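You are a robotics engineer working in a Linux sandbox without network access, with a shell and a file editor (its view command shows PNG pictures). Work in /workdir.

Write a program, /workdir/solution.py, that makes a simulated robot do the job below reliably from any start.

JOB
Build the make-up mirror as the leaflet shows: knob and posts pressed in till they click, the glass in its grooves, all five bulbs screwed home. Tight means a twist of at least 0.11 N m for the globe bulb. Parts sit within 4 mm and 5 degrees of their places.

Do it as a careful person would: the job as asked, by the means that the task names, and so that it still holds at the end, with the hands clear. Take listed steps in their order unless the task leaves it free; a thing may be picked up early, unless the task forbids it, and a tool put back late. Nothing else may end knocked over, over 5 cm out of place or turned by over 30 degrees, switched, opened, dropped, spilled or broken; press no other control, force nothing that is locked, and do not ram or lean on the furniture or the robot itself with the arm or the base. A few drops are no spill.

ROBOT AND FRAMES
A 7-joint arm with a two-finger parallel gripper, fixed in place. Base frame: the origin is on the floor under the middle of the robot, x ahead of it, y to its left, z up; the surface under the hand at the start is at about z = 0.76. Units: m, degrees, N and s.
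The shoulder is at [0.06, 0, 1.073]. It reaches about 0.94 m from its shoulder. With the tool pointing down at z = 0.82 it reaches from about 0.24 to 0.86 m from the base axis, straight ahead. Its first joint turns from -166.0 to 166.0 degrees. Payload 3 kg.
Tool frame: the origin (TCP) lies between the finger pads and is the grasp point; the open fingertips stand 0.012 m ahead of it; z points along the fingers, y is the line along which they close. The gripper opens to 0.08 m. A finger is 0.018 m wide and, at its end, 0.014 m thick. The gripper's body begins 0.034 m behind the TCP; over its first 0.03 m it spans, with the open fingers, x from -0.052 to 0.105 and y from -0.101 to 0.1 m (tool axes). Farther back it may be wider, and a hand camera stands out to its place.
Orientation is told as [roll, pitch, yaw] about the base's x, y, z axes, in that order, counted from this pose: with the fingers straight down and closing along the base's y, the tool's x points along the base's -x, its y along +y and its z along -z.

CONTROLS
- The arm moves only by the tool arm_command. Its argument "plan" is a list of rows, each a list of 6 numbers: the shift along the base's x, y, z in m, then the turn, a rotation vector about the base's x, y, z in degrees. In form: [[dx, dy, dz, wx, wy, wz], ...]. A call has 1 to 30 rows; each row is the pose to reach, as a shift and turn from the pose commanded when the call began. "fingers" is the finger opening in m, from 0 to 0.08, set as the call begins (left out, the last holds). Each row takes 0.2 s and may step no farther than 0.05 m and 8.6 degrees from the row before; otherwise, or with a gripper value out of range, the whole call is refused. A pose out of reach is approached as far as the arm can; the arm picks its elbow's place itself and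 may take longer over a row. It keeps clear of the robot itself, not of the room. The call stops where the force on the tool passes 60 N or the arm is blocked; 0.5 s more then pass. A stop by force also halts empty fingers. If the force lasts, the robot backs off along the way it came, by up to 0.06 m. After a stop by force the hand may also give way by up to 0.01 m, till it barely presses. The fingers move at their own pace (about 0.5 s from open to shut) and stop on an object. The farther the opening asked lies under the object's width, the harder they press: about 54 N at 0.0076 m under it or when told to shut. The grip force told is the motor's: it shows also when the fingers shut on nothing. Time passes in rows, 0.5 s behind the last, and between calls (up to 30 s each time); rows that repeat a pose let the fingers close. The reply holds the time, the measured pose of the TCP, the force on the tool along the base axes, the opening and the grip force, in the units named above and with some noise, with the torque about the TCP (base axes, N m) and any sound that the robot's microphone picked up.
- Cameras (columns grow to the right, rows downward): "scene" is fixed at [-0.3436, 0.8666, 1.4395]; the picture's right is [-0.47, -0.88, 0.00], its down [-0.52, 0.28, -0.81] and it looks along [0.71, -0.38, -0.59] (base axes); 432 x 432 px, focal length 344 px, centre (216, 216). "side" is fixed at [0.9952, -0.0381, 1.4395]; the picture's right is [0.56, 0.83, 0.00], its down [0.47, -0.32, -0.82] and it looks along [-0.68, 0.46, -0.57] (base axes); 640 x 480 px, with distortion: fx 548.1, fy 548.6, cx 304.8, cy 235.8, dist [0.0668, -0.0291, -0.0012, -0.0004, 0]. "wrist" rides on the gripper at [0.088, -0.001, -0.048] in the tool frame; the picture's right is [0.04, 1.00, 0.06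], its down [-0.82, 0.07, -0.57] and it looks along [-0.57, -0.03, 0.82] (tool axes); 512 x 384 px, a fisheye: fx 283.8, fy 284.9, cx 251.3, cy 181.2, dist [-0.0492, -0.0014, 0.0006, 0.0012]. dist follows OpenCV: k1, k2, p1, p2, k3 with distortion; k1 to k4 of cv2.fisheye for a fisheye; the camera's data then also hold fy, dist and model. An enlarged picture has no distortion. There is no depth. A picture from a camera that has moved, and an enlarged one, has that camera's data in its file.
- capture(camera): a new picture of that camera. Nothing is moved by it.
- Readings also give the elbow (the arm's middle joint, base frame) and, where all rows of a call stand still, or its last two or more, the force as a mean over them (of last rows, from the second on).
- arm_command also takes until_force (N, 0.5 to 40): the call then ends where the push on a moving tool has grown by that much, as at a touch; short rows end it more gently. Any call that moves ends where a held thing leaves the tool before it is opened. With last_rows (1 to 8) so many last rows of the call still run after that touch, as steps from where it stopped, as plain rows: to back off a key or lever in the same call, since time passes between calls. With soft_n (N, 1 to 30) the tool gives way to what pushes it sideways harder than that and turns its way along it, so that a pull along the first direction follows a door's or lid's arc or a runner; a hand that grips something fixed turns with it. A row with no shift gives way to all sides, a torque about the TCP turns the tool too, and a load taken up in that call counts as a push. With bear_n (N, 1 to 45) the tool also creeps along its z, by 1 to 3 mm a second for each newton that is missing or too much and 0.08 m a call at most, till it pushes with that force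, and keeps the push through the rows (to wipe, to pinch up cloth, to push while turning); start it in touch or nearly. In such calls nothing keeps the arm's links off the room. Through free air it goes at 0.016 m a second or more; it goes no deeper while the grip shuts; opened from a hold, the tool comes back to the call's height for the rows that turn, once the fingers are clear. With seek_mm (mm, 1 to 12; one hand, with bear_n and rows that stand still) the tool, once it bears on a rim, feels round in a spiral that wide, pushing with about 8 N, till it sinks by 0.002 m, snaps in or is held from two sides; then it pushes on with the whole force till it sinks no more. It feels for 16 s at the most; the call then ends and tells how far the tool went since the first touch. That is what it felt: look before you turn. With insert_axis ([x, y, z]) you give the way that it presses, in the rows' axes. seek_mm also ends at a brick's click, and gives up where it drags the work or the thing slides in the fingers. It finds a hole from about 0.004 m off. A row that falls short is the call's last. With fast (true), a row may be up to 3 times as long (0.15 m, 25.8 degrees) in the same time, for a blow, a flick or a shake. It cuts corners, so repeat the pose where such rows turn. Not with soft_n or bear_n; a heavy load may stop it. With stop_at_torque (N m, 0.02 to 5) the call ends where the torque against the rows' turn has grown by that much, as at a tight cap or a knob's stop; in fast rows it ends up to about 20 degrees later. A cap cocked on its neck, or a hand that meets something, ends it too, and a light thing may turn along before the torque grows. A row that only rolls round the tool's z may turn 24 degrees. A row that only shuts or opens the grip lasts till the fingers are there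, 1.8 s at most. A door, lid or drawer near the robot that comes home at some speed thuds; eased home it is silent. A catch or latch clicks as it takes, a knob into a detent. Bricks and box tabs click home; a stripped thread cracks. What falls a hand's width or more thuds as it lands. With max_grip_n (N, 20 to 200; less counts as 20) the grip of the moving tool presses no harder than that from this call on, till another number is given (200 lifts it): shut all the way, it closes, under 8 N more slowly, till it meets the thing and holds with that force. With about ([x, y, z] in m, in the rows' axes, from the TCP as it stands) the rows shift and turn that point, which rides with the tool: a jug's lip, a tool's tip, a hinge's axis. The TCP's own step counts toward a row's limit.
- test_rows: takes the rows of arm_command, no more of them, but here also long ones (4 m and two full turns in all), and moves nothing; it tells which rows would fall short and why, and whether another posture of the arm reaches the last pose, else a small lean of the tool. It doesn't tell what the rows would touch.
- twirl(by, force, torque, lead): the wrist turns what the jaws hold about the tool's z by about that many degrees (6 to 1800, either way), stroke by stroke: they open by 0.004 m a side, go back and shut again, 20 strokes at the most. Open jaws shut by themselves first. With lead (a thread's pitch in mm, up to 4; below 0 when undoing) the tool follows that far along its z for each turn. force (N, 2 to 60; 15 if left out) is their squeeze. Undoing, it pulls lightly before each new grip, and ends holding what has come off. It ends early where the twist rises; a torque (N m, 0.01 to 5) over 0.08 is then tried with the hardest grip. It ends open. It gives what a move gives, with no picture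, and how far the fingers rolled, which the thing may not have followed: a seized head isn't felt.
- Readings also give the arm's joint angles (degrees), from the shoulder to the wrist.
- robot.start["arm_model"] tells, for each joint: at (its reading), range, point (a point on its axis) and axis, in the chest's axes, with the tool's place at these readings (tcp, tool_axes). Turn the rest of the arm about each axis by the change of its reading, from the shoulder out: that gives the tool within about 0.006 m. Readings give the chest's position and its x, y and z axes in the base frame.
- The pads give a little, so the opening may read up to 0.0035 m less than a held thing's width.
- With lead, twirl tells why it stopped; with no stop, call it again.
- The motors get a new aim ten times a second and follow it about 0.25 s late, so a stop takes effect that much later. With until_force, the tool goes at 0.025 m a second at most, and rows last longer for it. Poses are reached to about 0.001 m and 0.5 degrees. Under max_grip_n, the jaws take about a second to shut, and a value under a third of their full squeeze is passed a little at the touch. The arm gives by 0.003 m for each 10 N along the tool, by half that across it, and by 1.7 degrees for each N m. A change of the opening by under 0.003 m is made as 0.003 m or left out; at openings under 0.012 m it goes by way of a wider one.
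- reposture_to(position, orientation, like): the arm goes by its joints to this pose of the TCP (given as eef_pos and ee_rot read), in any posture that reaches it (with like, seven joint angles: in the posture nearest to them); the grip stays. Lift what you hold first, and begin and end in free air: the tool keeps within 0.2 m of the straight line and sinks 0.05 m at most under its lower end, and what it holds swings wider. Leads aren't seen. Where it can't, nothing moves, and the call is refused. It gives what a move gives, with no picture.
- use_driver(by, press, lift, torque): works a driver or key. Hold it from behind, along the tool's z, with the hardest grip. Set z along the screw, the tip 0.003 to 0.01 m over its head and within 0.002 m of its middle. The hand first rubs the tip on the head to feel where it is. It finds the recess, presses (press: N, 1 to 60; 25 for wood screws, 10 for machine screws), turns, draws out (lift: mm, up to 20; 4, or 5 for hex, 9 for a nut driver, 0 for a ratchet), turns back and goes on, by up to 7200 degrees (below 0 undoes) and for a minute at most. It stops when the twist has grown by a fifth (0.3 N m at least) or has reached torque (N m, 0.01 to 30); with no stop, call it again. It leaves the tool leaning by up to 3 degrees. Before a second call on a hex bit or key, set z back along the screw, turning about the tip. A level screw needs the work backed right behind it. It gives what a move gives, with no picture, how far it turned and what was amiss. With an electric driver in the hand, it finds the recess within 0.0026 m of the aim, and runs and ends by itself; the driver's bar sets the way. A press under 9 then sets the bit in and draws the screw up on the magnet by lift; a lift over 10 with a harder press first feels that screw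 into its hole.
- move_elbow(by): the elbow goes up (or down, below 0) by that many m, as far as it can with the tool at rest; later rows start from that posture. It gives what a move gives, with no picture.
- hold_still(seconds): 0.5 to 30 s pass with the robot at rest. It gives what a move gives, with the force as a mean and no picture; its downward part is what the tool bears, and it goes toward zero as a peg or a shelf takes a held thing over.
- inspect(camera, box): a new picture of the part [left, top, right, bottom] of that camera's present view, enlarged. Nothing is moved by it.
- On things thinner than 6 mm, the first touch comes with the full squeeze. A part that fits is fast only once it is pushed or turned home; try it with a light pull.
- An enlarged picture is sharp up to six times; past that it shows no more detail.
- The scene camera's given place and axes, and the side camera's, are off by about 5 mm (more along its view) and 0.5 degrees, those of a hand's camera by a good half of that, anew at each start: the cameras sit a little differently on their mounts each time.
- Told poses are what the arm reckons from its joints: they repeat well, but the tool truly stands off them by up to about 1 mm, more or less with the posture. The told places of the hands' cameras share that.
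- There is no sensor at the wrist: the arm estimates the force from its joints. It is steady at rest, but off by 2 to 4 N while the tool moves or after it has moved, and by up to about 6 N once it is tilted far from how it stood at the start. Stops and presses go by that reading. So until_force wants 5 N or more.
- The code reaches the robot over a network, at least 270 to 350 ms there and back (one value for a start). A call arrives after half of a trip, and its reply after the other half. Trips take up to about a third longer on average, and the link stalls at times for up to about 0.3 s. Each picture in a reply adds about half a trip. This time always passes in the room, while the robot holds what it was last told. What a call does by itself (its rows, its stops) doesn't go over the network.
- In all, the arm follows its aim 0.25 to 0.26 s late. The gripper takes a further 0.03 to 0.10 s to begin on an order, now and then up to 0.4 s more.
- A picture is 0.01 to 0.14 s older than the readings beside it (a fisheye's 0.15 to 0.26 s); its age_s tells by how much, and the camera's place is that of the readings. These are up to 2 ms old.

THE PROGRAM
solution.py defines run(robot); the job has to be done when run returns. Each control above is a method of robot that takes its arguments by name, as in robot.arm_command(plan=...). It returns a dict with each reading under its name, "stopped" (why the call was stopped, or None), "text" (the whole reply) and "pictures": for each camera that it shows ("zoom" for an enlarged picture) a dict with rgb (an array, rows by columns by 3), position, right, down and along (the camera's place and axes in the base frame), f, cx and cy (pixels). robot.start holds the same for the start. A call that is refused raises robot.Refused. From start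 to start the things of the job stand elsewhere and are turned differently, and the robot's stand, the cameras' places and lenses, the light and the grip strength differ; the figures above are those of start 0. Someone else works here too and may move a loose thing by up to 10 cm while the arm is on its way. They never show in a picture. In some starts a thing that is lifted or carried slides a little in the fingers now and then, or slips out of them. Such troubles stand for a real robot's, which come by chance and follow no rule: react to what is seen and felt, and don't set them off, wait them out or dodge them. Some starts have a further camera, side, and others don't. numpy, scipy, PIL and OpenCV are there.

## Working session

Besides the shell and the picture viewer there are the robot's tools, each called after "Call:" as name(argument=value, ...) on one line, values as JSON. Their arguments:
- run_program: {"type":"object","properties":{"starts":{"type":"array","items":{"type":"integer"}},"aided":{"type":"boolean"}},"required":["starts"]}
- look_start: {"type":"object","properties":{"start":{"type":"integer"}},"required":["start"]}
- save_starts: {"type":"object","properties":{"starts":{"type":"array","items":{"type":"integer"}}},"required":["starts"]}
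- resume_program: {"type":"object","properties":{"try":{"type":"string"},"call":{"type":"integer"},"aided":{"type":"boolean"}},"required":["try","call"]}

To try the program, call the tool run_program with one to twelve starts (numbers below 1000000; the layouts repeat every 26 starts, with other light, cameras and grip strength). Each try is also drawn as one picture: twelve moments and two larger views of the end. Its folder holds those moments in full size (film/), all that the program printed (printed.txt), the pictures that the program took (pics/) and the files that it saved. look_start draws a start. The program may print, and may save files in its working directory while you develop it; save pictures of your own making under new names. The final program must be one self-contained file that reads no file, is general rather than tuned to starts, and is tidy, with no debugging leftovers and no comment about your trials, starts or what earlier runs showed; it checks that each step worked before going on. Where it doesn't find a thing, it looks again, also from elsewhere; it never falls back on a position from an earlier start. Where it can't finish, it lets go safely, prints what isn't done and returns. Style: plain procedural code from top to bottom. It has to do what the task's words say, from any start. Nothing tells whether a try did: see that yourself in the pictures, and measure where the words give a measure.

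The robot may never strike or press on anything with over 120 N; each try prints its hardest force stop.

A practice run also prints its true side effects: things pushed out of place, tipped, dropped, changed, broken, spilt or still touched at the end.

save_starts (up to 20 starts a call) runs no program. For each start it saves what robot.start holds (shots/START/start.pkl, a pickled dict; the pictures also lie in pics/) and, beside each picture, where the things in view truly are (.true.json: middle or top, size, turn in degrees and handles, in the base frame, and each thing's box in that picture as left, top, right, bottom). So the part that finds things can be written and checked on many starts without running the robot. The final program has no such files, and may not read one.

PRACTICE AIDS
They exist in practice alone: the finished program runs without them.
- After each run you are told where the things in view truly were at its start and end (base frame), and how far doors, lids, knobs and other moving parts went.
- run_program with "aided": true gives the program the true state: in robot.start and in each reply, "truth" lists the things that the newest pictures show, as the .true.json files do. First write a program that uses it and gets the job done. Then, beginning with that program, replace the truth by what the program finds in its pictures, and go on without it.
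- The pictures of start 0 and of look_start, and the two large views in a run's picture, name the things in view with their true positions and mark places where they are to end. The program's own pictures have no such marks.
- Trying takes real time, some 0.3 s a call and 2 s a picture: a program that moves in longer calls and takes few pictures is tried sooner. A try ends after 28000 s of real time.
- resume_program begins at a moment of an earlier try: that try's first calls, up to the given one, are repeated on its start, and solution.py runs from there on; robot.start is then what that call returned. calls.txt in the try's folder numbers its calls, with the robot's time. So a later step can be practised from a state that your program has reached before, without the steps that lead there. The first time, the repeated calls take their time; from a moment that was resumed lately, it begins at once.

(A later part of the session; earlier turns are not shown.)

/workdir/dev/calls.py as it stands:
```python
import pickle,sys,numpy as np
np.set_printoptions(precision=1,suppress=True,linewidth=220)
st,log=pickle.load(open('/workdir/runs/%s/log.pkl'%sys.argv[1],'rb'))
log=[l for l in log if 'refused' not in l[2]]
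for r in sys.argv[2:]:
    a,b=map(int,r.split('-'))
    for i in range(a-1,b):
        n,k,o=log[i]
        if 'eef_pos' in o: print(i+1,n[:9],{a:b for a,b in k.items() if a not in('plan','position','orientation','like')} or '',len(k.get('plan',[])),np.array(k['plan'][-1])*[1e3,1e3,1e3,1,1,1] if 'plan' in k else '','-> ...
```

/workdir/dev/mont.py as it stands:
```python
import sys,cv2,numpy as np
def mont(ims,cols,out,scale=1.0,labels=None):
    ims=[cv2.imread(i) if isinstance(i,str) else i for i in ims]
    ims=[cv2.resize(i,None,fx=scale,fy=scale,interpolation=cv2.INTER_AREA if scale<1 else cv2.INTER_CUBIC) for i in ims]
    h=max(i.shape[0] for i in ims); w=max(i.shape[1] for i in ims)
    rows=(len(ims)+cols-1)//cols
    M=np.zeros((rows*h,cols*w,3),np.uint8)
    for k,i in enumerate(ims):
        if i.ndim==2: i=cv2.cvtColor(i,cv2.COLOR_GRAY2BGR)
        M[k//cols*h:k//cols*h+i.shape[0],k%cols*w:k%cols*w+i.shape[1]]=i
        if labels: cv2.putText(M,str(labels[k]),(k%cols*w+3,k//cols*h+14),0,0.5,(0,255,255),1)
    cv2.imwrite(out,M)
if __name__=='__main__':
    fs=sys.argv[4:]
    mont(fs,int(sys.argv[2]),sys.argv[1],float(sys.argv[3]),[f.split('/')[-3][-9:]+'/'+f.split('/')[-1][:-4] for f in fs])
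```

Call:
run_program(starts=[52,53,55,56,61,65,40,67,68,69,71,73])

```text
start 52: the program ran to its end; ended at 1785 s after 583 calls; force stops 0; side effects: none; picture: runs/043_start52/film.png
truly, at the start (base frame, m): mirror base middle [0.34, 0.526, 0.786], turned -47.0 degrees; mirror glass middle [0.101, 0.667, 0.826], turned 51.0 degrees; bulb rail middle [0.412, 0.242, 0.784], turned -47.0 degrees; dimmer knob middle [0.164, 0.441, 0.775], turned 81.0 degrees; grooved post middle [0.243, 0.675, 0.843], turned -41.0 degrees; grooved post middle [0.483, 0.421, 0.843], turned 133.0 degrees; globe bulb middle [0.532, 0.252, 0.796], turned 168.0 degrees; globe bulb middle [0.56, 0.186, 0.776], turned 77.0 degrees; globe bulb middle [0.237, 0.358, 0.779], turned -91.0 degrees; globe bulb middle [0.555, 0.329, 0.779], turned 98.0 degrees; globe bulb middle [0.556, 0.414, 0.779], turned 153.0 degrees; face wash tube cap middle [0.692, 0.23, 0.792], turned 132.0 degrees; face wash tube middle [0.753, 0.284, 0.776], turned 132.0 degrees
truly, at the end (base frame, m): mirror base middle [0.338, 0.53, 0.786], turned -74.0 degrees; mirror glass middle [0.358, 0.536, 0.854], turned 106.0 degrees; bulb rail middle [0.358, 0.535, 0.935], turned 106.0 degrees; dimmer knob middle [0.309, 0.522, 0.803], turned -5.0 degrees; grooved post middle [0.333, 0.622, 0.851], turned -74.0 degrees; grooved post middle [0.382, 0.449, 0.851], turned 106.0 degrees; globe bulb middle [0.328, 0.644, 0.967], turned -56.0 degrees; globe bulb middle [0.373, 0.48, 0.967], turned -143.0 degrees; globe bulb middle [0.343, 0.59, 0.967], turned -169.0 degrees; globe bulb middle [0.389, 0.426, 0.967], turned -77.0 degrees; globe bulb middle [0.358, 0.535, 0.967], turned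 -144.0 degrees; face wash tube cap middle [0.692, 0.23, 0.792], turned 132.0 degrees; face wash tube middle [0.753, 0.284, 0.776], turned 132.0 degrees
truly, parts that move: upper vanity chest drawer slides from 0 (shut) to 150 (open) mm: 0 at the start, 0 to 0 on the way, 0 at the end; lower vanity chest drawer slides from 0 (shut) to 150 (open) mm: 0 at the start, 0 to 0 on the way, 0 at the end; swing mirror turns from -15 (shut) to 18 (open) degrees: 0 at the start, 0 to 0 on the way, 0 at the end
The mirror is built.

start 53: the program ran to its end; ended at 2119 s after 707 calls; force stops 0; side effects: none; picture: runs/043_start53/film.png
truly, at the start (base frame, m): mirror base middle [0.474, 0.57, 0.787], turned -51.0 degrees; mirror glass middle [0.223, 0.718, 0.827], turned 94.0 degrees; bulb rail middle [0.524, 0.28, 0.785], turned -51.0 degrees; dimmer knob middle [0.364, 0.403, 0.776], turned 134.0 degrees; grooved post middle [0.389, 0.727, 0.845], turned 129.0 degrees; grooved post middle [0.609, 0.453, 0.845], turned 129.0 degrees; globe bulb middle [0.676, 0.195, 0.775], turned 44.0 degrees; globe bulb middle [0.509, 0.203, 0.777], turned 17.0 degrees; globe bulb middle [0.549, 0.399, 0.797], turned -51.0 degrees; globe bulb middle [0.772, 0.446, 0.775], turned 115.0 degrees; globe bulb middle [0.683, 0.428, 0.781], turned 114.0 degrees
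truly, at the end (base frame, m): mirror base middle [0.478, 0.577, 0.787], turned -69.0 degrees; mirror glass middle [0.498, 0.585, 0.856], turned 111.0 degrees; bulb rail middle [0.497, 0.583, 0.937], turned -69.0 degrees; dimmer knob middle [0.449, 0.566, 0.804], turned -125.0 degrees; grooved post middle [0.529, 0.5, 0.852], turned 111.0 degrees; grooved post middle [0.465, 0.668, 0.852], turned 111.0 degrees; globe bulb middle [0.517, 0.53, 0.969], turned -55.0 degrees; globe bulb middle [0.497, 0.583, 0.969], turned -73.0 degrees; globe bulb middle [0.456, 0.69, 0.969], turned -90.0 degrees; globe bulb middle [0.476, 0.637, 0.969], turned 92.0 degrees; globe bulb middle [0.538, 0.477, 0.969], turned -28.0 degrees
truly, parts that move: upper vanity chest drawer slides from 0 (shut) to 150 (open) mm: 0 at the start, 0 to 0 on the way, 0 at the end; lower vanity chest drawer slides from 0 (shut) to 150 (open) mm: 0 at the start, 0 to 0 on the way, 0 at the end; swing mirror turns from -15 (shut) to 18 (open) degrees: 0 at the start, 0 to 0 on the way, 0 at the end
The mirror is built.

start 55: the program ran to its end; ended at 2002 s after 649 calls; force stops 0; side effects: none; picture: runs/043_start55/film.png
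truly, at the start (base frame, m): mirror base middle [0.243, 0.6, 0.784], turned -44.0 degrees; mirror glass middle [-0.002, 0.722, 0.824], turned -110.0 degrees; bulb rail middle [0.328, 0.321, 0.782], turned -44.0 degrees; dimmer knob middle [0.047, 0.624, 0.773], turned 16.0 degrees; grooved post middle [0.14, 0.744, 0.841], turned 136.0 degrees; grooved post middle [0.39, 0.502, 0.841], turned -44.0 degrees; globe bulb middle [0.501, 0.3, 0.776], turned -49.0 degrees; globe bulb middle [0.392, 0.389, 0.794], turned -44.0 degrees; globe bulb middle [0.096, 0.537, 0.778], turned -172.0 degrees; globe bulb middle [0.554, 0.355, 0.776], turned -71.0 degrees; globe bulb middle [0.409, 0.641, 0.772], turned 6.0 degrees; teal work board middle [0.209, 0.565, 0.773], turned -44.0 degrees; make-up mirror leaflet middle [0.417, 0.865, 1.051], turned -42.0 degrees
truly, at the end (base frame, m): mirror base middle [0.242, 0.601, 0.784], turned -44.0 degrees; mirror glass middle [0.257, 0.616, 0.852], turned 136.0 degrees; bulb rail middle [0.256, 0.616, 0.933], turned 137.0 degrees; dimmer knob middle [0.221, 0.579, 0.802], turned -43.0 degrees; grooved post middle [0.192, 0.678, 0.849], turned 137.0 degrees; grooved post middle [0.321, 0.554, 0.849], turned 136.0 degrees; globe bulb middle [0.338, 0.539, 0.965], turned 125.0 degrees; globe bulb middle [0.174, 0.694, 0.965], turned -122.0 degrees; globe bulb middle [0.256, 0.616, 0.965], turned 156.0 degrees; globe bulb middle [0.297, 0.578, 0.965], turned 99.0 degrees; globe bulb middle [0.215, 0.655, 0.965], turned 141.0 degrees; teal work board middle [0.209, 0.565, 0.773], turned -44.0 degrees
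truly, parts that move: upper vanity chest drawer slides from 0 (shut) to 150 (open) mm: 0 at the start, 0 to 0 on the way, 0 at the end; lower vanity chest drawer slides from 0 (shut) to 150 (open) mm: 0 at the start, 0 to 0 on the way, 0 at the end; swing mirror turns from -15 (shut) to 18 (open) degrees: 0 at the start, 0 to 0 on the way, 0 at the end
Trouble: there is no room to put the bulb down
The mirror is built.

start 56: the program ran to its end; ended at 2034 s after 641 calls; force stops 0; side effects: none; picture: runs/043_start56/film.png
truly, at the start (base frame, m): mirror base middle [0.683, 0.101, 0.791], turned -89.0 degrees; mirror glass middle [0.585, 0.392, 0.832], turned -179.0 degrees; bulb rail middle [0.54, -0.162, 0.789], turned -89.0 degrees; dimmer knob middle [0.626, 0.317, 0.78], turned 164.0 degrees; grooved post middle [0.713, 0.28, 0.85], turned 91.0 degrees; grooved post middle [0.717, -0.077, 0.85], turned 91.0 degrees; globe bulb middle [0.624, -0.204, 0.785], turned -174.0 degrees; globe bulb middle [0.497, 0.067, 0.785], turned -73.0 degrees; globe bulb middle [0.573, 0.074, 0.785], turned 141.0 degrees; globe bulb middle [0.678, -0.237, 0.785], turned 101.0 degrees; globe bulb middle [0.758, -0.13, 0.785], turned -90.0 degrees; face wash tube cap middle [0.71, -0.352, 0.799], turned 89.0 degrees
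truly, at the end (base frame, m): mirror base middle [0.685, 0.102, 0.791], turned -89.0 degrees; mirror glass middle [0.706, 0.103, 0.861], turned -89.0 degrees; bulb rail middle [0.705, 0.102, 0.943], turned 91.0 degrees; dimmer knob middle [0.654, 0.102, 0.809], turned -164.0 degrees; grooved post middle [0.704, 0.194, 0.857], turned 91.0 degrees; grooved post middle [0.707, 0.011, 0.857], turned 91.0 degrees; globe bulb middle [0.707, -0.014, 0.976], turned 54.0 degrees; globe bulb middle [0.703, 0.218, 0.976], turned 1.0 degrees; globe bulb middle [0.704, 0.16, 0.976], turned 91.0 degrees; globe bulb middle [0.706, 0.044, 0.976], turned -9.0 degrees; globe bulb middle [0.705, 0.102, 0.976], turned -4.0 degrees
truly, parts that move: upper vanity chest drawer slides from 0 (shut) to 150 (open) mm: 0 at the start, 0 to 0 on the way, 0 at the end; swing mirror turns from -15 (shut) to 18 (open) degrees: 0 at the start, 0 to 0 on the way, 0 at the end; lower vanity chest drawer slides from 0 (shut) to 150 (open) mm: 0 at the start, 0 to 0 on the way, 0 at the end; table lamp switch slides from 0 (shut) to 2 (open) mm: -0 at the start, -0 to -0 on the way, -0 at the end
The mirror is built.

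start 61: the program ran to its end; ended at 1836 s after 641 calls; force stops 0; side effects: none; picture: runs/043_start61/film.png
truly, at the start (base frame, m): mirror base middle [0.403, 0.605, 0.788], turned -44.0 degrees; mirror glass middle [0.151, 0.712, 0.827], turned 175.0 degrees; bulb rail middle [0.489, 0.329, 0.786], turned -44.0 degrees; dimmer knob middle [0.149, 0.627, 0.777], turned 81.0 degrees; grooved post middle [0.301, 0.747, 0.844], turned 136.0 degrees; grooved post middle [0.55, 0.509, 0.844], turned 136.0 degrees; globe bulb middle [0.676, 0.311, 0.776], turned 49.0 degrees; globe bulb middle [0.58, 0.375, 0.781], turned 170.0 degrees; globe bulb middle [0.225, 0.568, 0.782], turned 100.0 degrees; globe bulb middle [0.725, 0.415, 0.781], turned -45.0 degrees; globe bulb middle [0.635, 0.507, 0.781], turned 60.0 degrees; teal work board middle [0.371, 0.571, 0.776], turned -44.0 degrees; face wash tube cap middle [0.748, 0.309, 0.796], turned 134.0 degrees
truly, at the end (base frame, m): mirror base middle [0.404, 0.607, 0.788], turned -44.0 degrees; mirror glass middle [0.418, 0.622, 0.855], turned -44.0 degrees; bulb rail middle [0.417, 0.622, 0.935], turned 136.0 degrees; dimmer knob middle [0.383, 0.586, 0.805], turned 78.0 degrees; grooved post middle [0.354, 0.683, 0.852], turned -44.0 degrees; grooved post middle [0.482, 0.561, 0.852], turned -44.0 degrees; globe bulb middle [0.457, 0.583, 0.966], turned 141.0 degrees; globe bulb middle [0.498, 0.545, 0.966], turned 78.0 degrees; globe bulb middle [0.336, 0.699, 0.966], turned 126.0 degrees; globe bulb middle [0.417, 0.622, 0.966], turned 123.0 degrees; globe bulb middle [0.377, 0.66, 0.966], turned 137.0 degrees
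truly, parts that move: upper vanity chest drawer slides from 0 (shut) to 150 (open) mm: 0 at the start, 0 to 0 on the way, 0 at the end; lower vanity chest drawer slides from 0 (shut) to 150 (open) mm: 0 at the start, 0 to 0 on the way, 0 at the end; swing mirror turns from -15 (shut) to 18 (open) degrees: 0 at the start, 0 to 0 on the way, 0 at the end
The mirror is built.

start 65: the program ran to its end; ended at 2098 s after 754 calls; force stops 0; side effects: none; picture: runs/043_start65/film.png
truly, at the start (base frame, m): mirror base middle [0.22, 0.635, 0.79], turned -44.0 degrees; mirror glass middle [-0.028, 0.752, 0.83], turned 48.0 degrees; bulb rail middle [0.303, 0.357, 0.788], turned -44.0 degrees; dimmer knob middle [-0.003, 0.65, 0.78], turned 128.0 degrees; grooved post middle [0.119, 0.779, 0.847], turned 136.0 degrees; grooved post middle [0.366, 0.537, 0.847], turned -134.0 degrees; globe bulb middle [0.385, 0.334, 0.784], turned -159.0 degrees; globe bulb middle [0.367, 0.424, 0.801], turned -44.0 degrees; globe bulb middle [0.159, 0.529, 0.784], turned -7.0 degrees; globe bulb middle [0.5, 0.381, 0.784], turned 39.0 degrees; globe bulb middle [0.474, 0.543, 0.781], turned 125.0 degrees; teal work board middle [0.187, 0.601, 0.779], turned -44.0 degrees
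truly, at the end (base frame, m): mirror base middle [0.212, 0.632, 0.79], turned -61.0 degrees; mirror glass middle [0.23, 0.642, 0.858], turned 119.0 degrees; bulb rail middle [0.229, 0.641, 0.938], turned 119.0 degrees; dimmer knob middle [0.185, 0.617, 0.808], turned 52.0 degrees; grooved post middle [0.186, 0.72, 0.855], turned 119.0 degrees; grooved post middle [0.273, 0.564, 0.855], turned 119.0 degrees; globe bulb middle [0.257, 0.592, 0.97], turned -59.0 degrees; globe bulb middle [0.175, 0.74, 0.97], turned -85.0 degrees; globe bulb middle [0.202, 0.69, 0.97], turned -160.0 degrees; globe bulb middle [0.284, 0.543, 0.97], turned 173.0 degrees; globe bulb middle [0.229, 0.641, 0.97], turned 84.0 degrees
truly, parts that move: upper vanity chest drawer slides from 0 (shut) to 150 (open) mm: 0 at the start, 0 to 0 on the way, 0 at the end; lower vanity chest drawer slides from 0 (shut) to 150 (open) mm: 0 at the start, 0 to 0 on the way, 0 at the end; swing mirror turns from -15 (shut) to 18 (open) degrees: 0 at the start, 0 to 0 on the way, 0 at the end
While withdrawing: the arm did not get there (stopped in row 14: the arm was blocked (arm near the robot's body); the commanded pose is now the measured one)
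The mirror is built.

start 40: the program ran to its end; ended at 1888 s after 657 calls; force stops 0; side effects: none; picture: runs/043_start40/film.png
truly, at the start (base frame, m): mirror base middle [0.285, 0.643, 0.781], turned -38.0 degrees; mirror glass middle [0.026, 0.735, 0.821], turned -69.0 degrees; bulb rail middle [0.399, 0.37, 0.779], turned -38.0 degrees; dimmer knob middle [-0.076, 0.7, 0.77], turned 107.0 degrees; grooved post middle [0.166, 0.777, 0.839], turned -44.0 degrees; grooved post middle [0.444, 0.559, 0.839], turned 141.0 degrees; globe bulb middle [0.607, 0.323, 0.769], turned 56.0 degrees; globe bulb middle [0.191, 0.529, 0.774], turned -127.0 degrees; globe bulb middle [0.163, 0.474, 0.773], turned -140.0 degrees; globe bulb middle [0.602, 0.439, 0.774], turned 38.0 degrees; globe bulb middle [0.457, 0.672, 0.769], turned 134.0 degrees
truly, at the end (base frame, m): mirror base middle [0.288, 0.651, 0.781], turned -57.0 degrees; mirror glass middle [0.306, 0.663, 0.85], turned -57.0 degrees; bulb rail middle [0.306, 0.661, 0.932], turned 123.0 degrees; dimmer knob middle [0.263, 0.634, 0.798], turned 117.0 degrees; grooved post middle [0.257, 0.738, 0.847], turned -57.0 degrees; grooved post middle [0.355, 0.586, 0.847], turned 123.0 degrees; globe bulb middle [0.337, 0.613, 0.964], turned 164.0 degrees; globe bulb middle [0.243, 0.757, 0.964], turned -24.0 degrees; globe bulb middle [0.275, 0.709, 0.964], turned 3.0 degrees; globe bulb middle [0.368, 0.565, 0.964], turned 68.0 degrees; globe bulb middle [0.306, 0.661, 0.964], turned -20.0 degrees
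truly, parts that move: upper vanity chest drawer slides from 0 (shut) to 150 (open) mm: 0 at the start, 0 to 0 on the way, 0 at the end; lower vanity chest drawer slides from 0 (shut) to 150 (open) mm: 0 at the start, 0 to 0 on the way, 0 at the end; swing mirror turns from -15 (shut) to 18 (open) degrees: 0 at the start, 0 to 0 on the way, 0 at the end
The mirror is built.

start 67: the program ran to its end; ended at 1684 s after 604 calls; force stops 0; side effects: none; picture: runs/043_start67/film.png
truly, at the start (base frame, m): mirror base middle [0.257, 0.508, 0.794], turned -40.0 degrees; mirror glass middle [0.001, 0.598, 0.834], turned -149.0 degrees; bulb rail middle [0.359, 0.239, 0.793], turned -40.0 degrees; dimmer knob middle [0.087, 0.44, 0.784], turned -150.0 degrees; grooved post middle [0.146, 0.642, 0.851], turned 140.0 degrees; grooved post middle [0.408, 0.422, 0.851], turned 142.0 degrees; globe bulb middle [0.55, 0.209, 0.783], turned -171.0 degrees; globe bulb middle [0.47, 0.206, 0.789], turned -126.0 degrees; globe bulb middle [0.22, 0.403, 0.789], turned -33.0 degrees; globe bulb middle [0.567, 0.337, 0.789], turned 96.0 degrees; globe bulb middle [0.524, 0.418, 0.785], turned -49.0 degrees; face wash tube cap middle [0.633, 0.239, 0.801], turned 138.0 degrees; face wash tube middle [0.688, 0.299, 0.786], turned 138.0 degrees
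truly, at the end (base frame, m): mirror base middle [0.253, 0.513, 0.794], turned -66.0 degrees; mirror glass middle [0.272, 0.522, 0.862], turned 114.0 degrees; bulb rail middle [0.271, 0.521, 0.941], turned -66.0 degrees; dimmer knob middle [0.226, 0.501, 0.812], turned -161.0 degrees; grooved post middle [0.236, 0.601, 0.858], turned 114.0 degrees; grooved post middle [0.308, 0.441, 0.858], turned -66.0 degrees; globe bulb middle [0.271, 0.521, 0.972], turned -153.0 degrees; globe bulb middle [0.248, 0.572, 0.972], turned -154.0 degrees; globe bulb middle [0.226, 0.622, 0.972], turned -129.0 degrees; globe bulb middle [0.317, 0.42, 0.972], turned 158.0 degrees; globe bulb middle [0.294, 0.471, 0.972], turned -128.0 degrees; face wash tube cap middle [0.633, 0.239, 0.801], turned 138.0 degrees
truly, parts that move: upper vanity chest drawer slides from 0 (shut) to 150 (open) mm: 0 at the start, 0 to 0 on the way, 0 at the end; lower vanity chest drawer slides from 0 (shut) to 150 (open) mm: 0 at the start, 0 to 0 on the way, 0 at the end; swing mirror turns from -15 (shut) to 18 (open) degrees: 0 at the start, 0 to 0 on the way, 0 at the end
The mirror is built.

start 68: the program ran to its end; ended at 2209 s after 805 calls; force stops 0; side effects: none; picture: runs/043_start68/film.png
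truly, at the start (base frame, m): mirror base middle [0.237, 0.574, 0.778], turned -49.0 degrees; mirror glass middle [-0.013, 0.729, 0.819], turned -49.0 degrees; bulb rail middle [0.298, 0.28, 0.776], turned -49.0 degrees; dimmer knob middle [-0.004, 0.591, 0.766], turned -31.0 degrees; grooved post middle [0.145, 0.732, 0.837], turned 131.0 degrees; grooved post middle [0.379, 0.46, 0.837], turned 131.0 degrees; globe bulb middle [0.425, 0.237, 0.776], turned -96.0 degrees; globe bulb middle [0.14, 0.481, 0.771], turned -98.0 degrees; globe bulb middle [0.32, 0.403, 0.788], turned -49.0 degrees; globe bulb middle [0.627, 0.371, 0.766], turned -103.0 degrees; globe bulb middle [0.405, 0.561, 0.766], turned 175.0 degrees; teal work board middle [0.2, 0.542, 0.766], turned -49.0 degrees
truly, at the end (base frame, m): mirror base middle [0.239, 0.58, 0.778], turned -69.0 degrees; mirror glass middle [0.259, 0.589, 0.848], turned -69.0 degrees; bulb rail middle [0.259, 0.587, 0.931], turned 111.0 degrees; dimmer knob middle [0.21, 0.569, 0.796], turned -26.0 degrees; grooved post middle [0.292, 0.502, 0.845], turned 111.0 degrees; grooved post middle [0.226, 0.674, 0.845], turned 111.0 degrees; globe bulb middle [0.279, 0.533, 0.964], turned -141.0 degrees; globe bulb middle [0.259, 0.587, 0.964], turned 156.0 degrees; globe bulb middle [0.217, 0.696, 0.964], turned -162.0 degrees; globe bulb middle [0.3, 0.479, 0.964], turned -116.0 degrees; globe bulb middle [0.238, 0.642, 0.964], turned -4.0 degrees
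truly, parts that move: upper vanity chest drawer slides from 0 (shut) to 150 (open) mm: 0 at the start, 0 to 0 on the way, 0 at the end; swing mirror turns from -15 (shut) to 18 (open) degrees: 0 at the start, 0 to 0 on the way, 0 at the end; lower vanity chest drawer slides from 0 (shut) to 150 (open) mm: 0 at the start, 0 to 0 on the way, 0 at the end
Trouble: the knob is not where it was
Trouble: there is no clear way
Trouble: there is no clear way
Trouble: the fingers met something beside the bulb
Trouble: the fingers met something beside the bulb
The mirror is built.

start 69: the program ran to its end; ended at 1708 s after 609 calls; force stops 0; side effects: none; picture: runs/043_start69/film.png
truly, at the start (base frame, m): mirror base middle [0.309, 0.643, 0.791], turned -43.0 degrees; mirror glass middle [0.038, 0.774, 0.832], turned -76.0 degrees; bulb rail middle [0.399, 0.36, 0.789], turned -43.0 degrees; dimmer knob middle [0.08, 0.592, 0.78], turned 121.0 degrees; grooved post middle [0.201, 0.788, 0.85], turned 139.0 degrees; grooved post middle [0.46, 0.546, 0.85], turned 137.0 degrees; globe bulb middle [0.496, 0.365, 0.799], turned -45.0 degrees; globe bulb middle [0.464, 0.431, 0.802], turned -43.0 degrees; globe bulb middle [0.588, 0.323, 0.779], turned -45.0 degrees; globe bulb middle [0.658, 0.504, 0.779], turned -15.0 degrees; globe bulb middle [0.509, 0.618, 0.781], turned 155.0 degrees; face wash tube cap middle [0.663, 0.357, 0.795], turned 135.0 degrees; teal work board middle [0.275, 0.608, 0.78], turned -43.0 degrees; face wash tube middle [0.717, 0.41, 0.78], turned 135.0 degrees
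truly, at the end (base frame, m): mirror base middle [0.31, 0.648, 0.791], turned -60.0 degrees; mirror glass middle [0.329, 0.66, 0.861], turned -60.0 degrees; bulb rail middle [0.328, 0.659, 0.943], turned 120.0 degrees; dimmer knob middle [0.284, 0.633, 0.809], turned 45.0 degrees; grooved post middle [0.283, 0.738, 0.857], turned 120.0 degrees; grooved post middle [0.374, 0.58, 0.857], turned 120.0 degrees; globe bulb middle [0.299, 0.708, 0.975], turned -25.0 degrees; globe bulb middle [0.27, 0.758, 0.975], turned 3.0 degrees; globe bulb middle [0.357, 0.609, 0.975], turned -82.0 degrees; globe bulb middle [0.386, 0.559, 0.975], turned -110.0 degrees; globe bulb middle [0.328, 0.659, 0.975], turned 177.0 degrees; face wash tube cap middle [0.663, 0.357, 0.795], turned 135.0 degrees
truly, parts that move: upper vanity chest drawer slides from 0 (shut) to 150 (open) mm: 0 at the start, 0 to 0 on the way, 0 at the end; lower vanity chest drawer slides from 0 (shut) to 150 (open) mm: 0 at the start, 0 to 0 on the way, 0 at the end; swing mirror turns from -15 (shut) to 18 (open) degrees: 0 at the start, 0 to 0 on the way, 0 at the end
The mirror is built.

start 71: the program ran to its end; ended at 1813 s after 607 calls; force stops 0; side effects: none; picture: runs/043_start71/film.png
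truly, at the start (base frame, m): mirror base middle [0.368, 0.643, 0.794], turned -39.0 degrees; mirror glass middle [0.104, 0.75, 0.835], turned -73.0 degrees; bulb rail middle [0.481, 0.364, 0.792], turned -39.0 degrees; dimmer knob middle [0.055, 0.695, 0.782], turned -156.0 degrees; grooved post middle [0.249, 0.78, 0.853], turned -39.0 degrees; grooved post middle [0.529, 0.556, 0.853], turned -36.0 degrees; globe bulb middle [0.689, 0.29, 0.781], turned 175.0 degrees; globe bulb middle [0.575, 0.366, 0.787], turned -45.0 degrees; globe bulb middle [0.199, 0.595, 0.787], turned 26.0 degrees; globe bulb middle [0.708, 0.474, 0.787], turned 137.0 degrees; globe bulb middle [0.627, 0.559, 0.787], turned 40.0 degrees; teal work board middle [0.338, 0.604, 0.782], turned -39.0 degrees
truly, at the end (base frame, m): mirror base middle [0.367, 0.644, 0.794], turned -43.0 degrees; mirror glass middle [0.382, 0.659, 0.864], turned -43.0 degrees; bulb rail middle [0.381, 0.659, 0.947], turned 137.0 degrees; dimmer knob middle [0.346, 0.621, 0.812], turned -87.0 degrees; grooved post middle [0.315, 0.722, 0.86], turned -44.0 degrees; grooved post middle [0.448, 0.596, 0.86], turned -43.0 degrees; globe bulb middle [0.381, 0.659, 0.98], turned -73.0 degrees; globe bulb middle [0.466, 0.579, 0.98], turned -180.0 degrees; globe bulb middle [0.297, 0.739, 0.98], turned 123.0 degrees; globe bulb middle [0.423, 0.619, 0.98], turned 133.0 degrees; globe bulb middle [0.339, 0.699, 0.98], turned 155.0 degrees
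truly, parts that move: upper vanity chest drawer slides from 0 (shut) to 150 (open) mm: 0 at the start, 0 to 0 on the way, 0 at the end; lower vanity chest drawer slides from 0 (shut) to 150 (open) mm: 0 at the start, 0 to 0 on the way, 0 at the end; swing mirror turns from -15 (shut) to 18 (open) degrees: 0 at the start, 0 to 0 on the way, 0 at the end
The mirror is built.

start 73: the program ran to its end; ended at 1994 s after 700 calls; force stops 0; side effects: none; picture: runs/043_start73/film.png
truly, at the start (base frame, m): mirror base middle [0.247, 0.663, 0.791], turned -43.0 degrees; mirror glass middle [0.007, 0.761, 0.83], turned 45.0 degrees; bulb rail middle [0.336, 0.39, 0.789], turned -43.0 degrees; dimmer knob middle [0.114, 0.619, 0.78], turned -55.0 degrees; grooved post middle [0.142, 0.802, 0.848], turned 137.0 degrees; grooved post middle [0.393, 0.57, 0.848], turned 138.0 degrees; globe bulb middle [0.453, 0.408, 0.801], turned -43.0 degrees; globe bulb middle [0.33, 0.229, 0.779], turned 29.0 degrees; globe bulb middle [0.232, 0.564, 0.785], turned 54.0 degrees; globe bulb middle [0.626, 0.47, 0.779], turned 112.0 degrees; globe bulb middle [0.514, 0.505, 0.789], turned 47.0 degrees
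truly, at the end (base frame, m): mirror base middle [0.245, 0.666, 0.791], turned -58.0 degrees; mirror glass middle [0.262, 0.678, 0.858], turned 122.0 degrees; bulb rail middle [0.262, 0.676, 0.937], turned 122.0 degrees; dimmer knob middle [0.22, 0.65, 0.808], turned -40.0 degrees; grooved post middle [0.216, 0.751, 0.855], turned 122.0 degrees; grooved post middle [0.309, 0.602, 0.855], turned 122.0 degrees; globe bulb middle [0.203, 0.77, 0.969], turned -162.0 degrees; globe bulb middle [0.262, 0.676, 0.969], turned -118.0 degrees; globe bulb middle [0.233, 0.723, 0.969], turned 33.0 degrees; globe bulb middle [0.292, 0.629, 0.969], turned -12.0 degrees; globe bulb middle [0.322, 0.582, 0.969], turned 157.0 degrees
truly, parts that move: upper vanity chest drawer slides from 0 (shut) to 150 (open) mm: 0 at the start, 0 to 0 on the way, 0 at the end; lower vanity chest drawer slides from 0 (shut) to 150 (open) mm: 0 at the start, 0 to 0 on the way, 0 at the end; swing mirror turns from -15 (shut) to 18 (open) degrees: 0 at the start, 0 to 0 on the way, 0 at the end
Trouble: the fingers met something beside the bulb
Trouble: the bulb is not where it was
The mirror is built.
```

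```bash
cd /workdir; python dev/marg.py 043; tail -8 runs/043_start65/dev.txt | cut -c1-160; python dev/calls.py 043_start65 742-754 | cut -c1-260
```

```text
043_start40 rim:knob; aside:bulb 5
043_start52 
043_start53 aside:bulb 5; felt; felt; off bulb 5 [-0.0, 0.0, 2.1]; off bulb 3 [0.1, 0.1, 2.2]; felt; felt; off bulb 4 [0.2, 0.1, 2.1]; off bulb 2 [-0.1, -0.4, 2.2]
043_start55 aside:bulb 5; T:there is no room to put the bul; aside:bulb 5
043_start56 aside:glass; clips  0.53; rim:knob; felt; felt; cost bulb 3 24.1; cost bulb 3 19.5
043_start61 rim:knob; off knob [1.2, -0.3, 2.4]
043_start65 aside:glass; rim:glass; rock; slid post 1 [-2.5, 1.8, -4.1, 0.5, 0.9]; rock
043_start67 det r0.51/0.44; locate glass 0.54; felt; felt; felt; felt; felt
043_start68 locate knob 0.00; T:the knob is not where it was; aside:bulb 5; cost bulb 5 18.5; share-0.04; T:there is no clear way; share-0.03; T:there is no clear way; mirror  0.42; det b0.64/0.59; T:the fingers met something besid; T:the fingers met something besid
043_start69 aside:bulb 5; locate glass 0.53
043_start71 
043_start73 rim:knob; seat: post 1 0.51; T:the fingers met something besid; locate bulb 4 0.15; T:the bulb is not where it was
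   twirl 6 0.135 z 984.3 [-1.4  0.5 -0.2] None 6.0 6.2 w 50 t 2072 
   twirl 6 0.135 z 984.2 [-3.3 -0.2  0.6]  to the torque asked for 0.0 11.7 w 50 t 2085 
   rail (0.3 2.4 0.0 | -0.0 0.0 -1.8) 0.96
   offset bulb 4 (0.2 -0.3 0.8 | 0.6 0.3 0.0) 0.86 
== bulb 4 fast: call 751, t 2087, real 3573
While withdrawing: the arm did not get there (stopped in row 14: the arm was blocked (arm near the robot's body); the commanded pose is now the measured one)
The mirror is built.
== end: call 754, t 2097, real 3578
742 arm_comma  20 [ -0.   -0.2   0.2  -0.1  -0.1 107.3] -> [285.9 544.1 985.1] [0.0, 0.2, 174.2] F [-1.4, 1.8, 0.6] J [ 29  16  40 116 -13  53 -98]   
743 arm_comma  1 [ 0.  -0.1 -0.1  0.   0.1  0.7] -> [286.  544.1 985.2] [0.0, 0.2, 174.6] F [-0.5, 1.5, 1.0] J [ 29  16  40 116 -13  53 -98]   
744 twirl {'by': 108, 'force': 12, 'torque': 0.06, 'lead': 2.6} 0  -> [286.  544.3 984.3] [-0.1, 0.2, 78.7] F [-2.3, 0.1, -0.3] J [ 40  14  29 116  -9  53  -5]  the twist at the wrist rose to the torque asked for 
745 twirl {'by': 6, 'force': 12, 'torque': 0.135, 'lead': 2.6} 0  -> [285.8 544.3 984.3] [-0.1, 0.2, 72.7] F [-1.7, 0.6, -0.7] J [ 40  14  28 116  -8  53   1]   
746 twirl {'by': 6, 'force': 12, 'torque': 0.135, 'lead': 2.6} 0  -> [285.8 544.2 984.3] [0.0, 0.2, 66.9] F [-1.4, 0.5, -0.2] J [ 41  14  28 116  -8  53   6]   
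747 twirl {'by': 6, 'force': 12, 'torque': 0.135, 'lead': 2.6} 0  -> [286.  544.9 984.2] [-0.1, 0.2, 61.4] F [-3.3, -0.2, 0.6] J [ 42  14  27 115  -8  52  12]  the twist at the wrist rose to the torque asked for 
748 arm_comma  7 [ 0.   0.3 70.   0.   0.   0. ] -> [ 285.9  544.9 1054.6] [-0.1, 0.2, 61.4] F [-0.7, 0.1, -0.2] J [ 41   9  28 111  -5  62  10]   
752 hold_stil {'seconds': 1} 0  -> [ 286.   545.  1054.4] [-0.1, 0.2, 61.4] F [-0.7, 0.2, -0.1] J [ 41   9  28 111  -5  62  10]   
753 arm_comma {'fingers': 0.0585, 'max_grip_n': 200} 1 [0. 0. 0. 0. 0. 0.] -> [ 286.   545.  1054.4] [-0.1, 0.2, 61.4] F [-0.7, 0.2, -0.1] J [ 41   9  28 111  -5  62  10]   
754 arm_comma  14 [-323.8 -135.6   73.2    0.2   -0.1  -61.4] -> [ -30.3  412.1 1125.3] [0.2, 0.0, 1.3] F [-1.2, 0.4, 0.7] J [ 64 -29  33 135  16  71  87]  stopped in row 14: the arm was blocked (arm near the robot's body); th 
```

```bash
cd /workdir && for r in 55 68 73; do echo "--- $r"; grep -v twirl runs/043_start$r/dev.txt | grep -B7 -A6 "^Trouble" | cut -c1-150; done
```

```text
--- 55
== knob fast: call 106, t 237, real 1019
   setting aside bulb 5 (94.5 136.8 10.9 | 66.6 18.5 -74.1) to (60.8 -152.4 17.0 | 68.4 19.0 -74.1)
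   grasp bulb 5 11.1 (94.5 136.8 10.9 | 0.0 0.0 105.6)
   locate bulb 5 (93.7 135.4 12.6 | 70.8 15.3 -83.9) change (-1.2 -1.2 1.7 | 3.2 3.3 -7.6) 0.95 
   grasp bulb 5 14.6 (94.2 135.5 15.6 | -2.1 9.8 102.2)
   locate bulb 5 (93.8 135.7 12.3 | 70.4 14.4 -72.9) change (0.2 0.2 -0.4 | 0.7 -0.5 11.5) 0.91 
   gripped 32.5 of 33.5 off [-0.25 -0.15  0.57] [-0.3  0.6 -1. ]
Trouble: there is no room to put the bulb down
== TROUBLE: call 116, t 289, real 1189
   setting aside bulb 5 (93.8 135.7 12.3 | 70.4 14.4 -72.9) to (60.8 -152.4 16.9 | 69.6 14.3 -72.9)
   in hand bulb 5 (0.3 -0.2 0.1 | -1.0 0.0 -3.1) 0.91 
   lowered bulb 5 (-1.1 -0.1 -0.0 | 0.1 -0.0 -0.2) [-0.9  0.  -0.2] 
   locate bulb 5 (59.2 -153.6 17.9 | 56.7 44.2 -46.0) change (0.0 -1.7 0.2 | 3.5 0.6 -0.5) 0.89 
== bulb 5 aside: call 132, t 318, real 1218
--- 68
   base 0.61 (np.float64(1.023551291373733), array([ 4.35,  0.2 , -0.07, -0.31, -0.27, -0.02]))
g0.61 /0.22 p0.53 p0.53 /0.17    calibrate 0.68 1.024110452884551 [ 4.43  1.66  2.84  0.06 -0.25 -0.05] [237.71 574.68 757.44]
g0.63 /0.23 r0.48 /0.39 p0.56 p0.55 /0.23 b0.73 b0.71 b0.64 b0.62 b0.59 /0.33 k0.65 == survey: call 75, t 150, real 889
   grasp knob 4.6 (-166.6 -167.7 15.3 | 0.0 0.0 104.3)
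   locate knob (-166.7 -167.5 -0.6 | 0.0 0.0 -0.7) change (-0.1 0.2 0.2 | 0.0 0.0 0.0) 0.74 
   grasp knob 4.6 (-166.7 -167.5 15.4 | 0.0 0.0 104.3)
   locate knob (-166.7 -167.6 -0.4 | 0.0 0.0 -0.7) change (0.1 -0.1 0.1 | 0.0 0.0 0.0) 0.00 
Trouble: the knob is not where it was
== TROUBLE: call 85, t 199, real 939
   mirror (-0.1 0.2 0.0 | -0.0 -0.0 -0.0) 0.59
g0.62 /0.25 r0.48 /0.39 p0.56 p0.55 /0.13 b0.70 b0.68 b0.65 b0.63 b0.57 /0.33 k0.65 == survey: call 140, t 288, real 1316
   grasp knob 4.6 (-118.2 -142.0 15.3 | 0.0 0.0 104.7)
   locate knob (-118.6 -142.2 -0.5 | 0.0 0.0 -0.3) change (-0.4 -0.2 0.2 | -0.0 0.0 0.0) 0.69 
   grasp knob 4.5 (-118.6 -142.2 15.5 | 0.0 0.0 104.7)
--
   offset bulb 2 (0.3 0.2 0.3 | -0.9 0.8 0.0) 0.91 
== bulb 2 in socket: call 558, t 1386, real 2815
   rail (-0.7 -0.4 -0.2 | 0.0 -0.0 -2.9) 0.82
   offset bulb 2 (0.6 0.1 0.5 | -0.1 0.5 -0.0) 0.86 
== bulb 2 fast: call 587, t 1538, real 2982
   grasp bulb 4 4.7 (368.2 245.4 11.3 | -20.0 0.9 87.6)
   travel: share -0.04 ends 30.0 15.9, 5 stops
Trouble: there is no clear way
== TROUBLE: call 588, t 1546, real 2995
   grasp bulb 4 4.7 (368.2 245.4 11.3 | -20.0 0.9 87.6)
   travel: share -0.03 ends 30.0 15.9, 5 stops
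Trouble: there is no clear way
== TROUBLE: call 591, t 1560, real 3012
   mirror (0.4 0.4 0.0 | -0.0 -0.0 -0.2) 0.42
b0.65 b0.64 /0.59 == survey: call 640, t 1640, real 3094
   grasp bulb 4 5.0 (367.0 246.8 10.5 | 0.0 0.0 88.2)
   locate bulb 4 (366.5 246.8 11.3 | -71.6 0.9 88.8) change (-0.7 0.6 0.2 | -1.0 1.7 0.2) 0.82 
   grasp bulb 4 4.9 (366.5 246.8 11.3 | 0.0 0.0 89.3)
   locate bulb 4 (366.7 246.5 12.1 | -71.9 1.0 89.0) change (-0.9 -0.3 -0.0 | 0.1 0.3 0.3) 0.88 
Trouble: the fingers met something beside the bulb
== TROUBLE: call 651, t 1686, real 3126
   grasp bulb 3 6.8 (389.0 -3.6 16.8 | 5.4 19.3 -15.7)
   locate bulb 3 (389.6 -3.8 17.6 | 24.9 91.9 -15.0) change (-0.8 -0.1 0.6 | -0.6 2.6 0.1) 0.83 
   grasp bulb 3 6.9 (389.6 -3.8 17.6 | 5.2 19.3 -15.2)
   locate bulb 3 (389.5 -3.8 17.0 | 25.4 92.5 -15.3) change (0.6 -0.0 -0.0 | 0.2 0.7 -0.1) 0.80 
   gripped 33.6 of 34.4 off [ 0.21  0.23 -0.2 ] [ 1.  -1.8  6. ]
--
   rail (0.6 4.0 -0.0 | 0.0 -0.0 -4.6) 0.69
   offset bulb 3 (0.5 0.0 0.5 | -0.2 0.4 -0.0) 0.87 
== bulb 3 fast: call 719, t 1935, real 3399
   grasp bulb 4 7.3 (348.4 270.0 12.1 | 0.0 0.0 63.6)
   locate bulb 4 (348.1 270.0 12.0 | -72.2 -4.5 93.4) change (0.1 0.3 -0.1 | 0.1 0.4 0.1) 0.88 
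   grasp bulb 4 7.4 (348.1 270.0 12.0 | 0.0 0.0 63.5)
   locate bulb 4 (348.2 270.0 12.0 | -72.0 -4.2 93.1) change (-0.1 -0.0 0.0 | 0.2 -0.2 -0.2) 0.86 
Trouble: the fingers met something beside the bulb
== TROUBLE: call 729, t 1962, real 3421
   grasp bulb 4 7.7 (348.2 270.0 12.0 | 0.0 0.0 123.4)
   locate bulb 4 (348.4 270.1 12.0 | -72.7 -5.7 94.6) change (0.0 -0.2 0.1 | -1.1 0.7 0.6) 0.84 
   grasp bulb 4 7.7 (348.4 270.1 12.0 | 0.0 0.0 124.5)
   locate bulb 4 (348.3 270.1 12.0 | -72.2 -5.2 94.5) change (0.0 0.1 0.0 | 0.3 -0.5 0.2) 0.86 
   gripped 33.6 of 34.4 off [ 0.07 -0.63  0.35] [0.  0.  4.9]
--- 73
   rail (-0.4 -0.3 0.1 | -0.0 0.0 -0.4) 0.87
   offset bulb 5 (0.4 -0.3 0.5 | 0.6 0.5 0.0) 0.87 
== bulb 5 fast: call 500, t 1379, real 2613
   grasp bulb 3 5.2 (401.4 193.4 11.4 | -9.8 1.8 79.4)
   locate bulb 3 (401.0 193.2 12.4 | -71.2 10.4 83.1) change (-1.0 0.4 0.1 | -2.1 2.7 0.5) 0.86 
   grasp bulb 3 5.0 (401.0 193.2 12.4 | -9.9 1.4 81.7)
   locate bulb 3 (401.0 193.3 11.9 | -70.6 10.8 82.9) change (0.5 0.1 -0.1 | 0.4 -0.5 0.1) 0.87 
Trouble: the fingers met something beside the bulb
== TROUBLE: call 510, t 1407, real 2648
   grasp bulb 3 9.3 (401.0 193.3 11.9 | -7.8 6.3 51.3)
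   locate bulb 3 (400.7 192.6 11.8 | -72.2 11.2 82.7) change (-0.1 0.2 -0.8 | 0.2 1.6 -0.1) 0.87 
   grasp bulb 3 9.8 (400.7 192.6 11.8 | -7.8 6.3 51.2)
   locate bulb 3 (400.7 192.8 12.2 | -70.3 10.9 82.2) change (-0.3 0.0 0.2 | -0.1 -2.0 -0.6) 0.81 
   gripped 32.4 of 32.9 off [-0.38 -0.27  0.29] [ 0.4 -0.7 -0.7]
--
   offset bulb 3 (0.3 0.1 1.6 | -0.2 0.4 -0.0) 0.90 
== bulb 3 in socket: call 547, t 1483, real 2739
   rail (0.0 4.4 0.2 | -0.0 0.0 -5.2) 0.86
   offset bulb 3 (0.4 -0.2 0.6 | 0.6 0.3 0.0) 0.82 
== bulb 3 fast: call 579, t 1652, real 2928
   grasp bulb 4 7.4 (279.8 143.9 17.3 | 0.0 0.0 166.8)
   locate bulb 4 (280.6 141.8 17.1 | -23.1 -70.8 160.3) change (0.3 1.6 -1.6 | -5.5 -14.5 -2.8) 0.15 
Trouble: the bulb is not where it was
== TROUBLE: call 585, t 1666, real 2939
   mirror (-0.3 1.9 0.0 | -0.0 0.0 -0.3) 0.47
b0.63 /0.46 == survey: call 631, t 1734, real 3006
   grasp bulb 4 5.6 (295.8 158.6 17.6 | 0.0 0.0 144.1)
   locate bulb 4 (296.8 158.4 18.5 | -46.8 -56.2 149.1) change (-1.2 -0.4 -0.5 | 3.9 3.4 4.7) 0.84 
   grasp bulb 4 5.4 (296.8 158.4 18.5 | 0.0 0.0 140.3)
```

```bash
cd /workdir && ls runs/043_start68/f*bulb4*.jpg runs/043_start73/f*post1*.jpg runs/043_start73/f*bulb3*.jpg runs/043_start6[79]/f*glass*.jpg | xargs -n1 | cut -d/ -f2- | tr '\n' ' '; python dev/calls.py 043_start68 649-652 727-730 | cut -c1-240;  python dev/calls.py 043_start73 508-511 | cut -c1-240
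```

```text
043_start67/f020_glass_74.jpg 043_start67/f021_glass_74.jpg 043_start67/f024_glass_86.jpg 043_start67/f025_glass_89.jpg 043_start68/f068_bulb4_82.jpg 043_start68/f069_bulb4_80.jpg 043_start68/f079_bulb4_87.jpg 043_start68/f080_bulb4_85.jpg 043_start68/f081_bulb4_83.jpg 043_start68/f082_bulb4_82.jpg 043_start68/f084_bulb4_83.jpg 043_start68/f087_bulb4_88.jpg 043_start68/f089_bulb4_86.jpg 043_start69/f024_glass_73.jpg 043_start69/f025_glass_72.jpg 043_start69/f028_glass_87.jpg 043_start69/f029_glass_89.jpg 043_start73/f008_post1_70.jpg 043_start73/f009_post1_39.jpg 043_start73/f010_post1_71.jpg 043_start73/f011_post1_29.jpg 043_start73/f013_post1_87.jpg 043_start73/f014_post1_73.jpg 043_start73/f024_post1_69.jpg 043_start73/f030_post1_51.jpg 043_start73/f061_bulb3_85.jpg 043_start73/f062_bulb3_81.jpg 043_start73/f063_bulb3_86.jpg 043_start73/f064_bulb3_69.jpg 043_start73/f066_bulb3_79.jpg 043_start73/f069_bulb3_90.jpg 043_start73/f071_bulb3_81.jpg 650 arm_comma {'until_force': 6} 4 [ -0.3  -0.5 -13.9   0.   -0.   -0. ] -> [636.2 375.9 795.4] [0.0, 0.1, 30.1] F [1.9, 0.5, 3.6] J [38 46 -6 93  6 42 -1]   
651 arm_comma {'until_force': 6} 7 [ -0.1   0.  -25.2   0.   -0.   -0.1] -> [637.1 376.6 780.2] [-0.1, 0.1, 30.1] F [0.2, 0.1, 7.9] J [38 48 -6 92  6 41  0]  stopped in row 7: the force on the tool changed by as much as was aske 
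652 hold_stil {'seconds': 1} 0  -> [636.1 376.4 780.5] [-0.1, 0.1, 30.1] F [1.6, 0.6, 5.2] J [38 48 -6 92  6 41  0]   
728 arm_comma {'until_force': 6} 4 [ -0.1  -0.  -14.9   0.    0.1   0. ] -> [635.7 376.4 795.3] [-0.1, -0.3, -0.2] F [0.4, 0.4, 3.9] J [38 46 -6 93  6 41 30]   
729 arm_comma {'until_force': 6} 7 [  0.1  -0.1 -25.2   0.    0.1  -0. ] -> [636.5 376.9 781.6] [-0.2, 0.2, -0.2] F [0.4, 1.1, 4.4] J [38 48 -6 92  6 41 30]  stopped in row 6: the force on the tool changed by as much as was aske 
730 hold_stil {'seconds': 1} 0  -> [635.6 377.  781.5] [-0.1, 0.2, -0.2] F [1.0, 0.6, 3.6] J [38 48 -5 92  6 41 30]   
509 arm_comma {'until_force': 6} 4 [ -2.1  -1.4 -15.1   0.   -0.    0. ] -> [639.  477.  807.8] [0.0, 10.0, 31.1] F [0.3, 0.0, 0.7] J [40 65 -2 53  3 72  7]   
510 arm_comma {'until_force': 6} 7 [ -3.6  -2.2 -24.7  -0.   -0.    0. ] -> [639.6 477.4 806.6] [-0.1, 10.0, 31.1] F [-0.4, -0.6, 0.3] J [40 65 -2 52  3 72  7]  stopped in row 3: the force on the tool changed by as much as was aske 
511 hold_stil {'seconds': 1} 0  -> [639.7 477.4 806.6] [0.0, 10.0, 31.1] F [0.0, -0.5, -0.5] J [40 65 -2 52  3 72  7]   
```

```bash
cd /workdir && python dev/mont.py tmp/m.png 2 0.6 runs/043_start68/f069_bulb4_80.jpg runs/043_start68/f080_bulb4_85.jpg runs/043_start73/f062_bulb3_81.jpg runs/043_start73/f030_post1_51.jpg runs/043_start69/f025_glass_72.jpg runs/043_start73/f064_bulb3_69.jpg
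```

```text
(no output)
```

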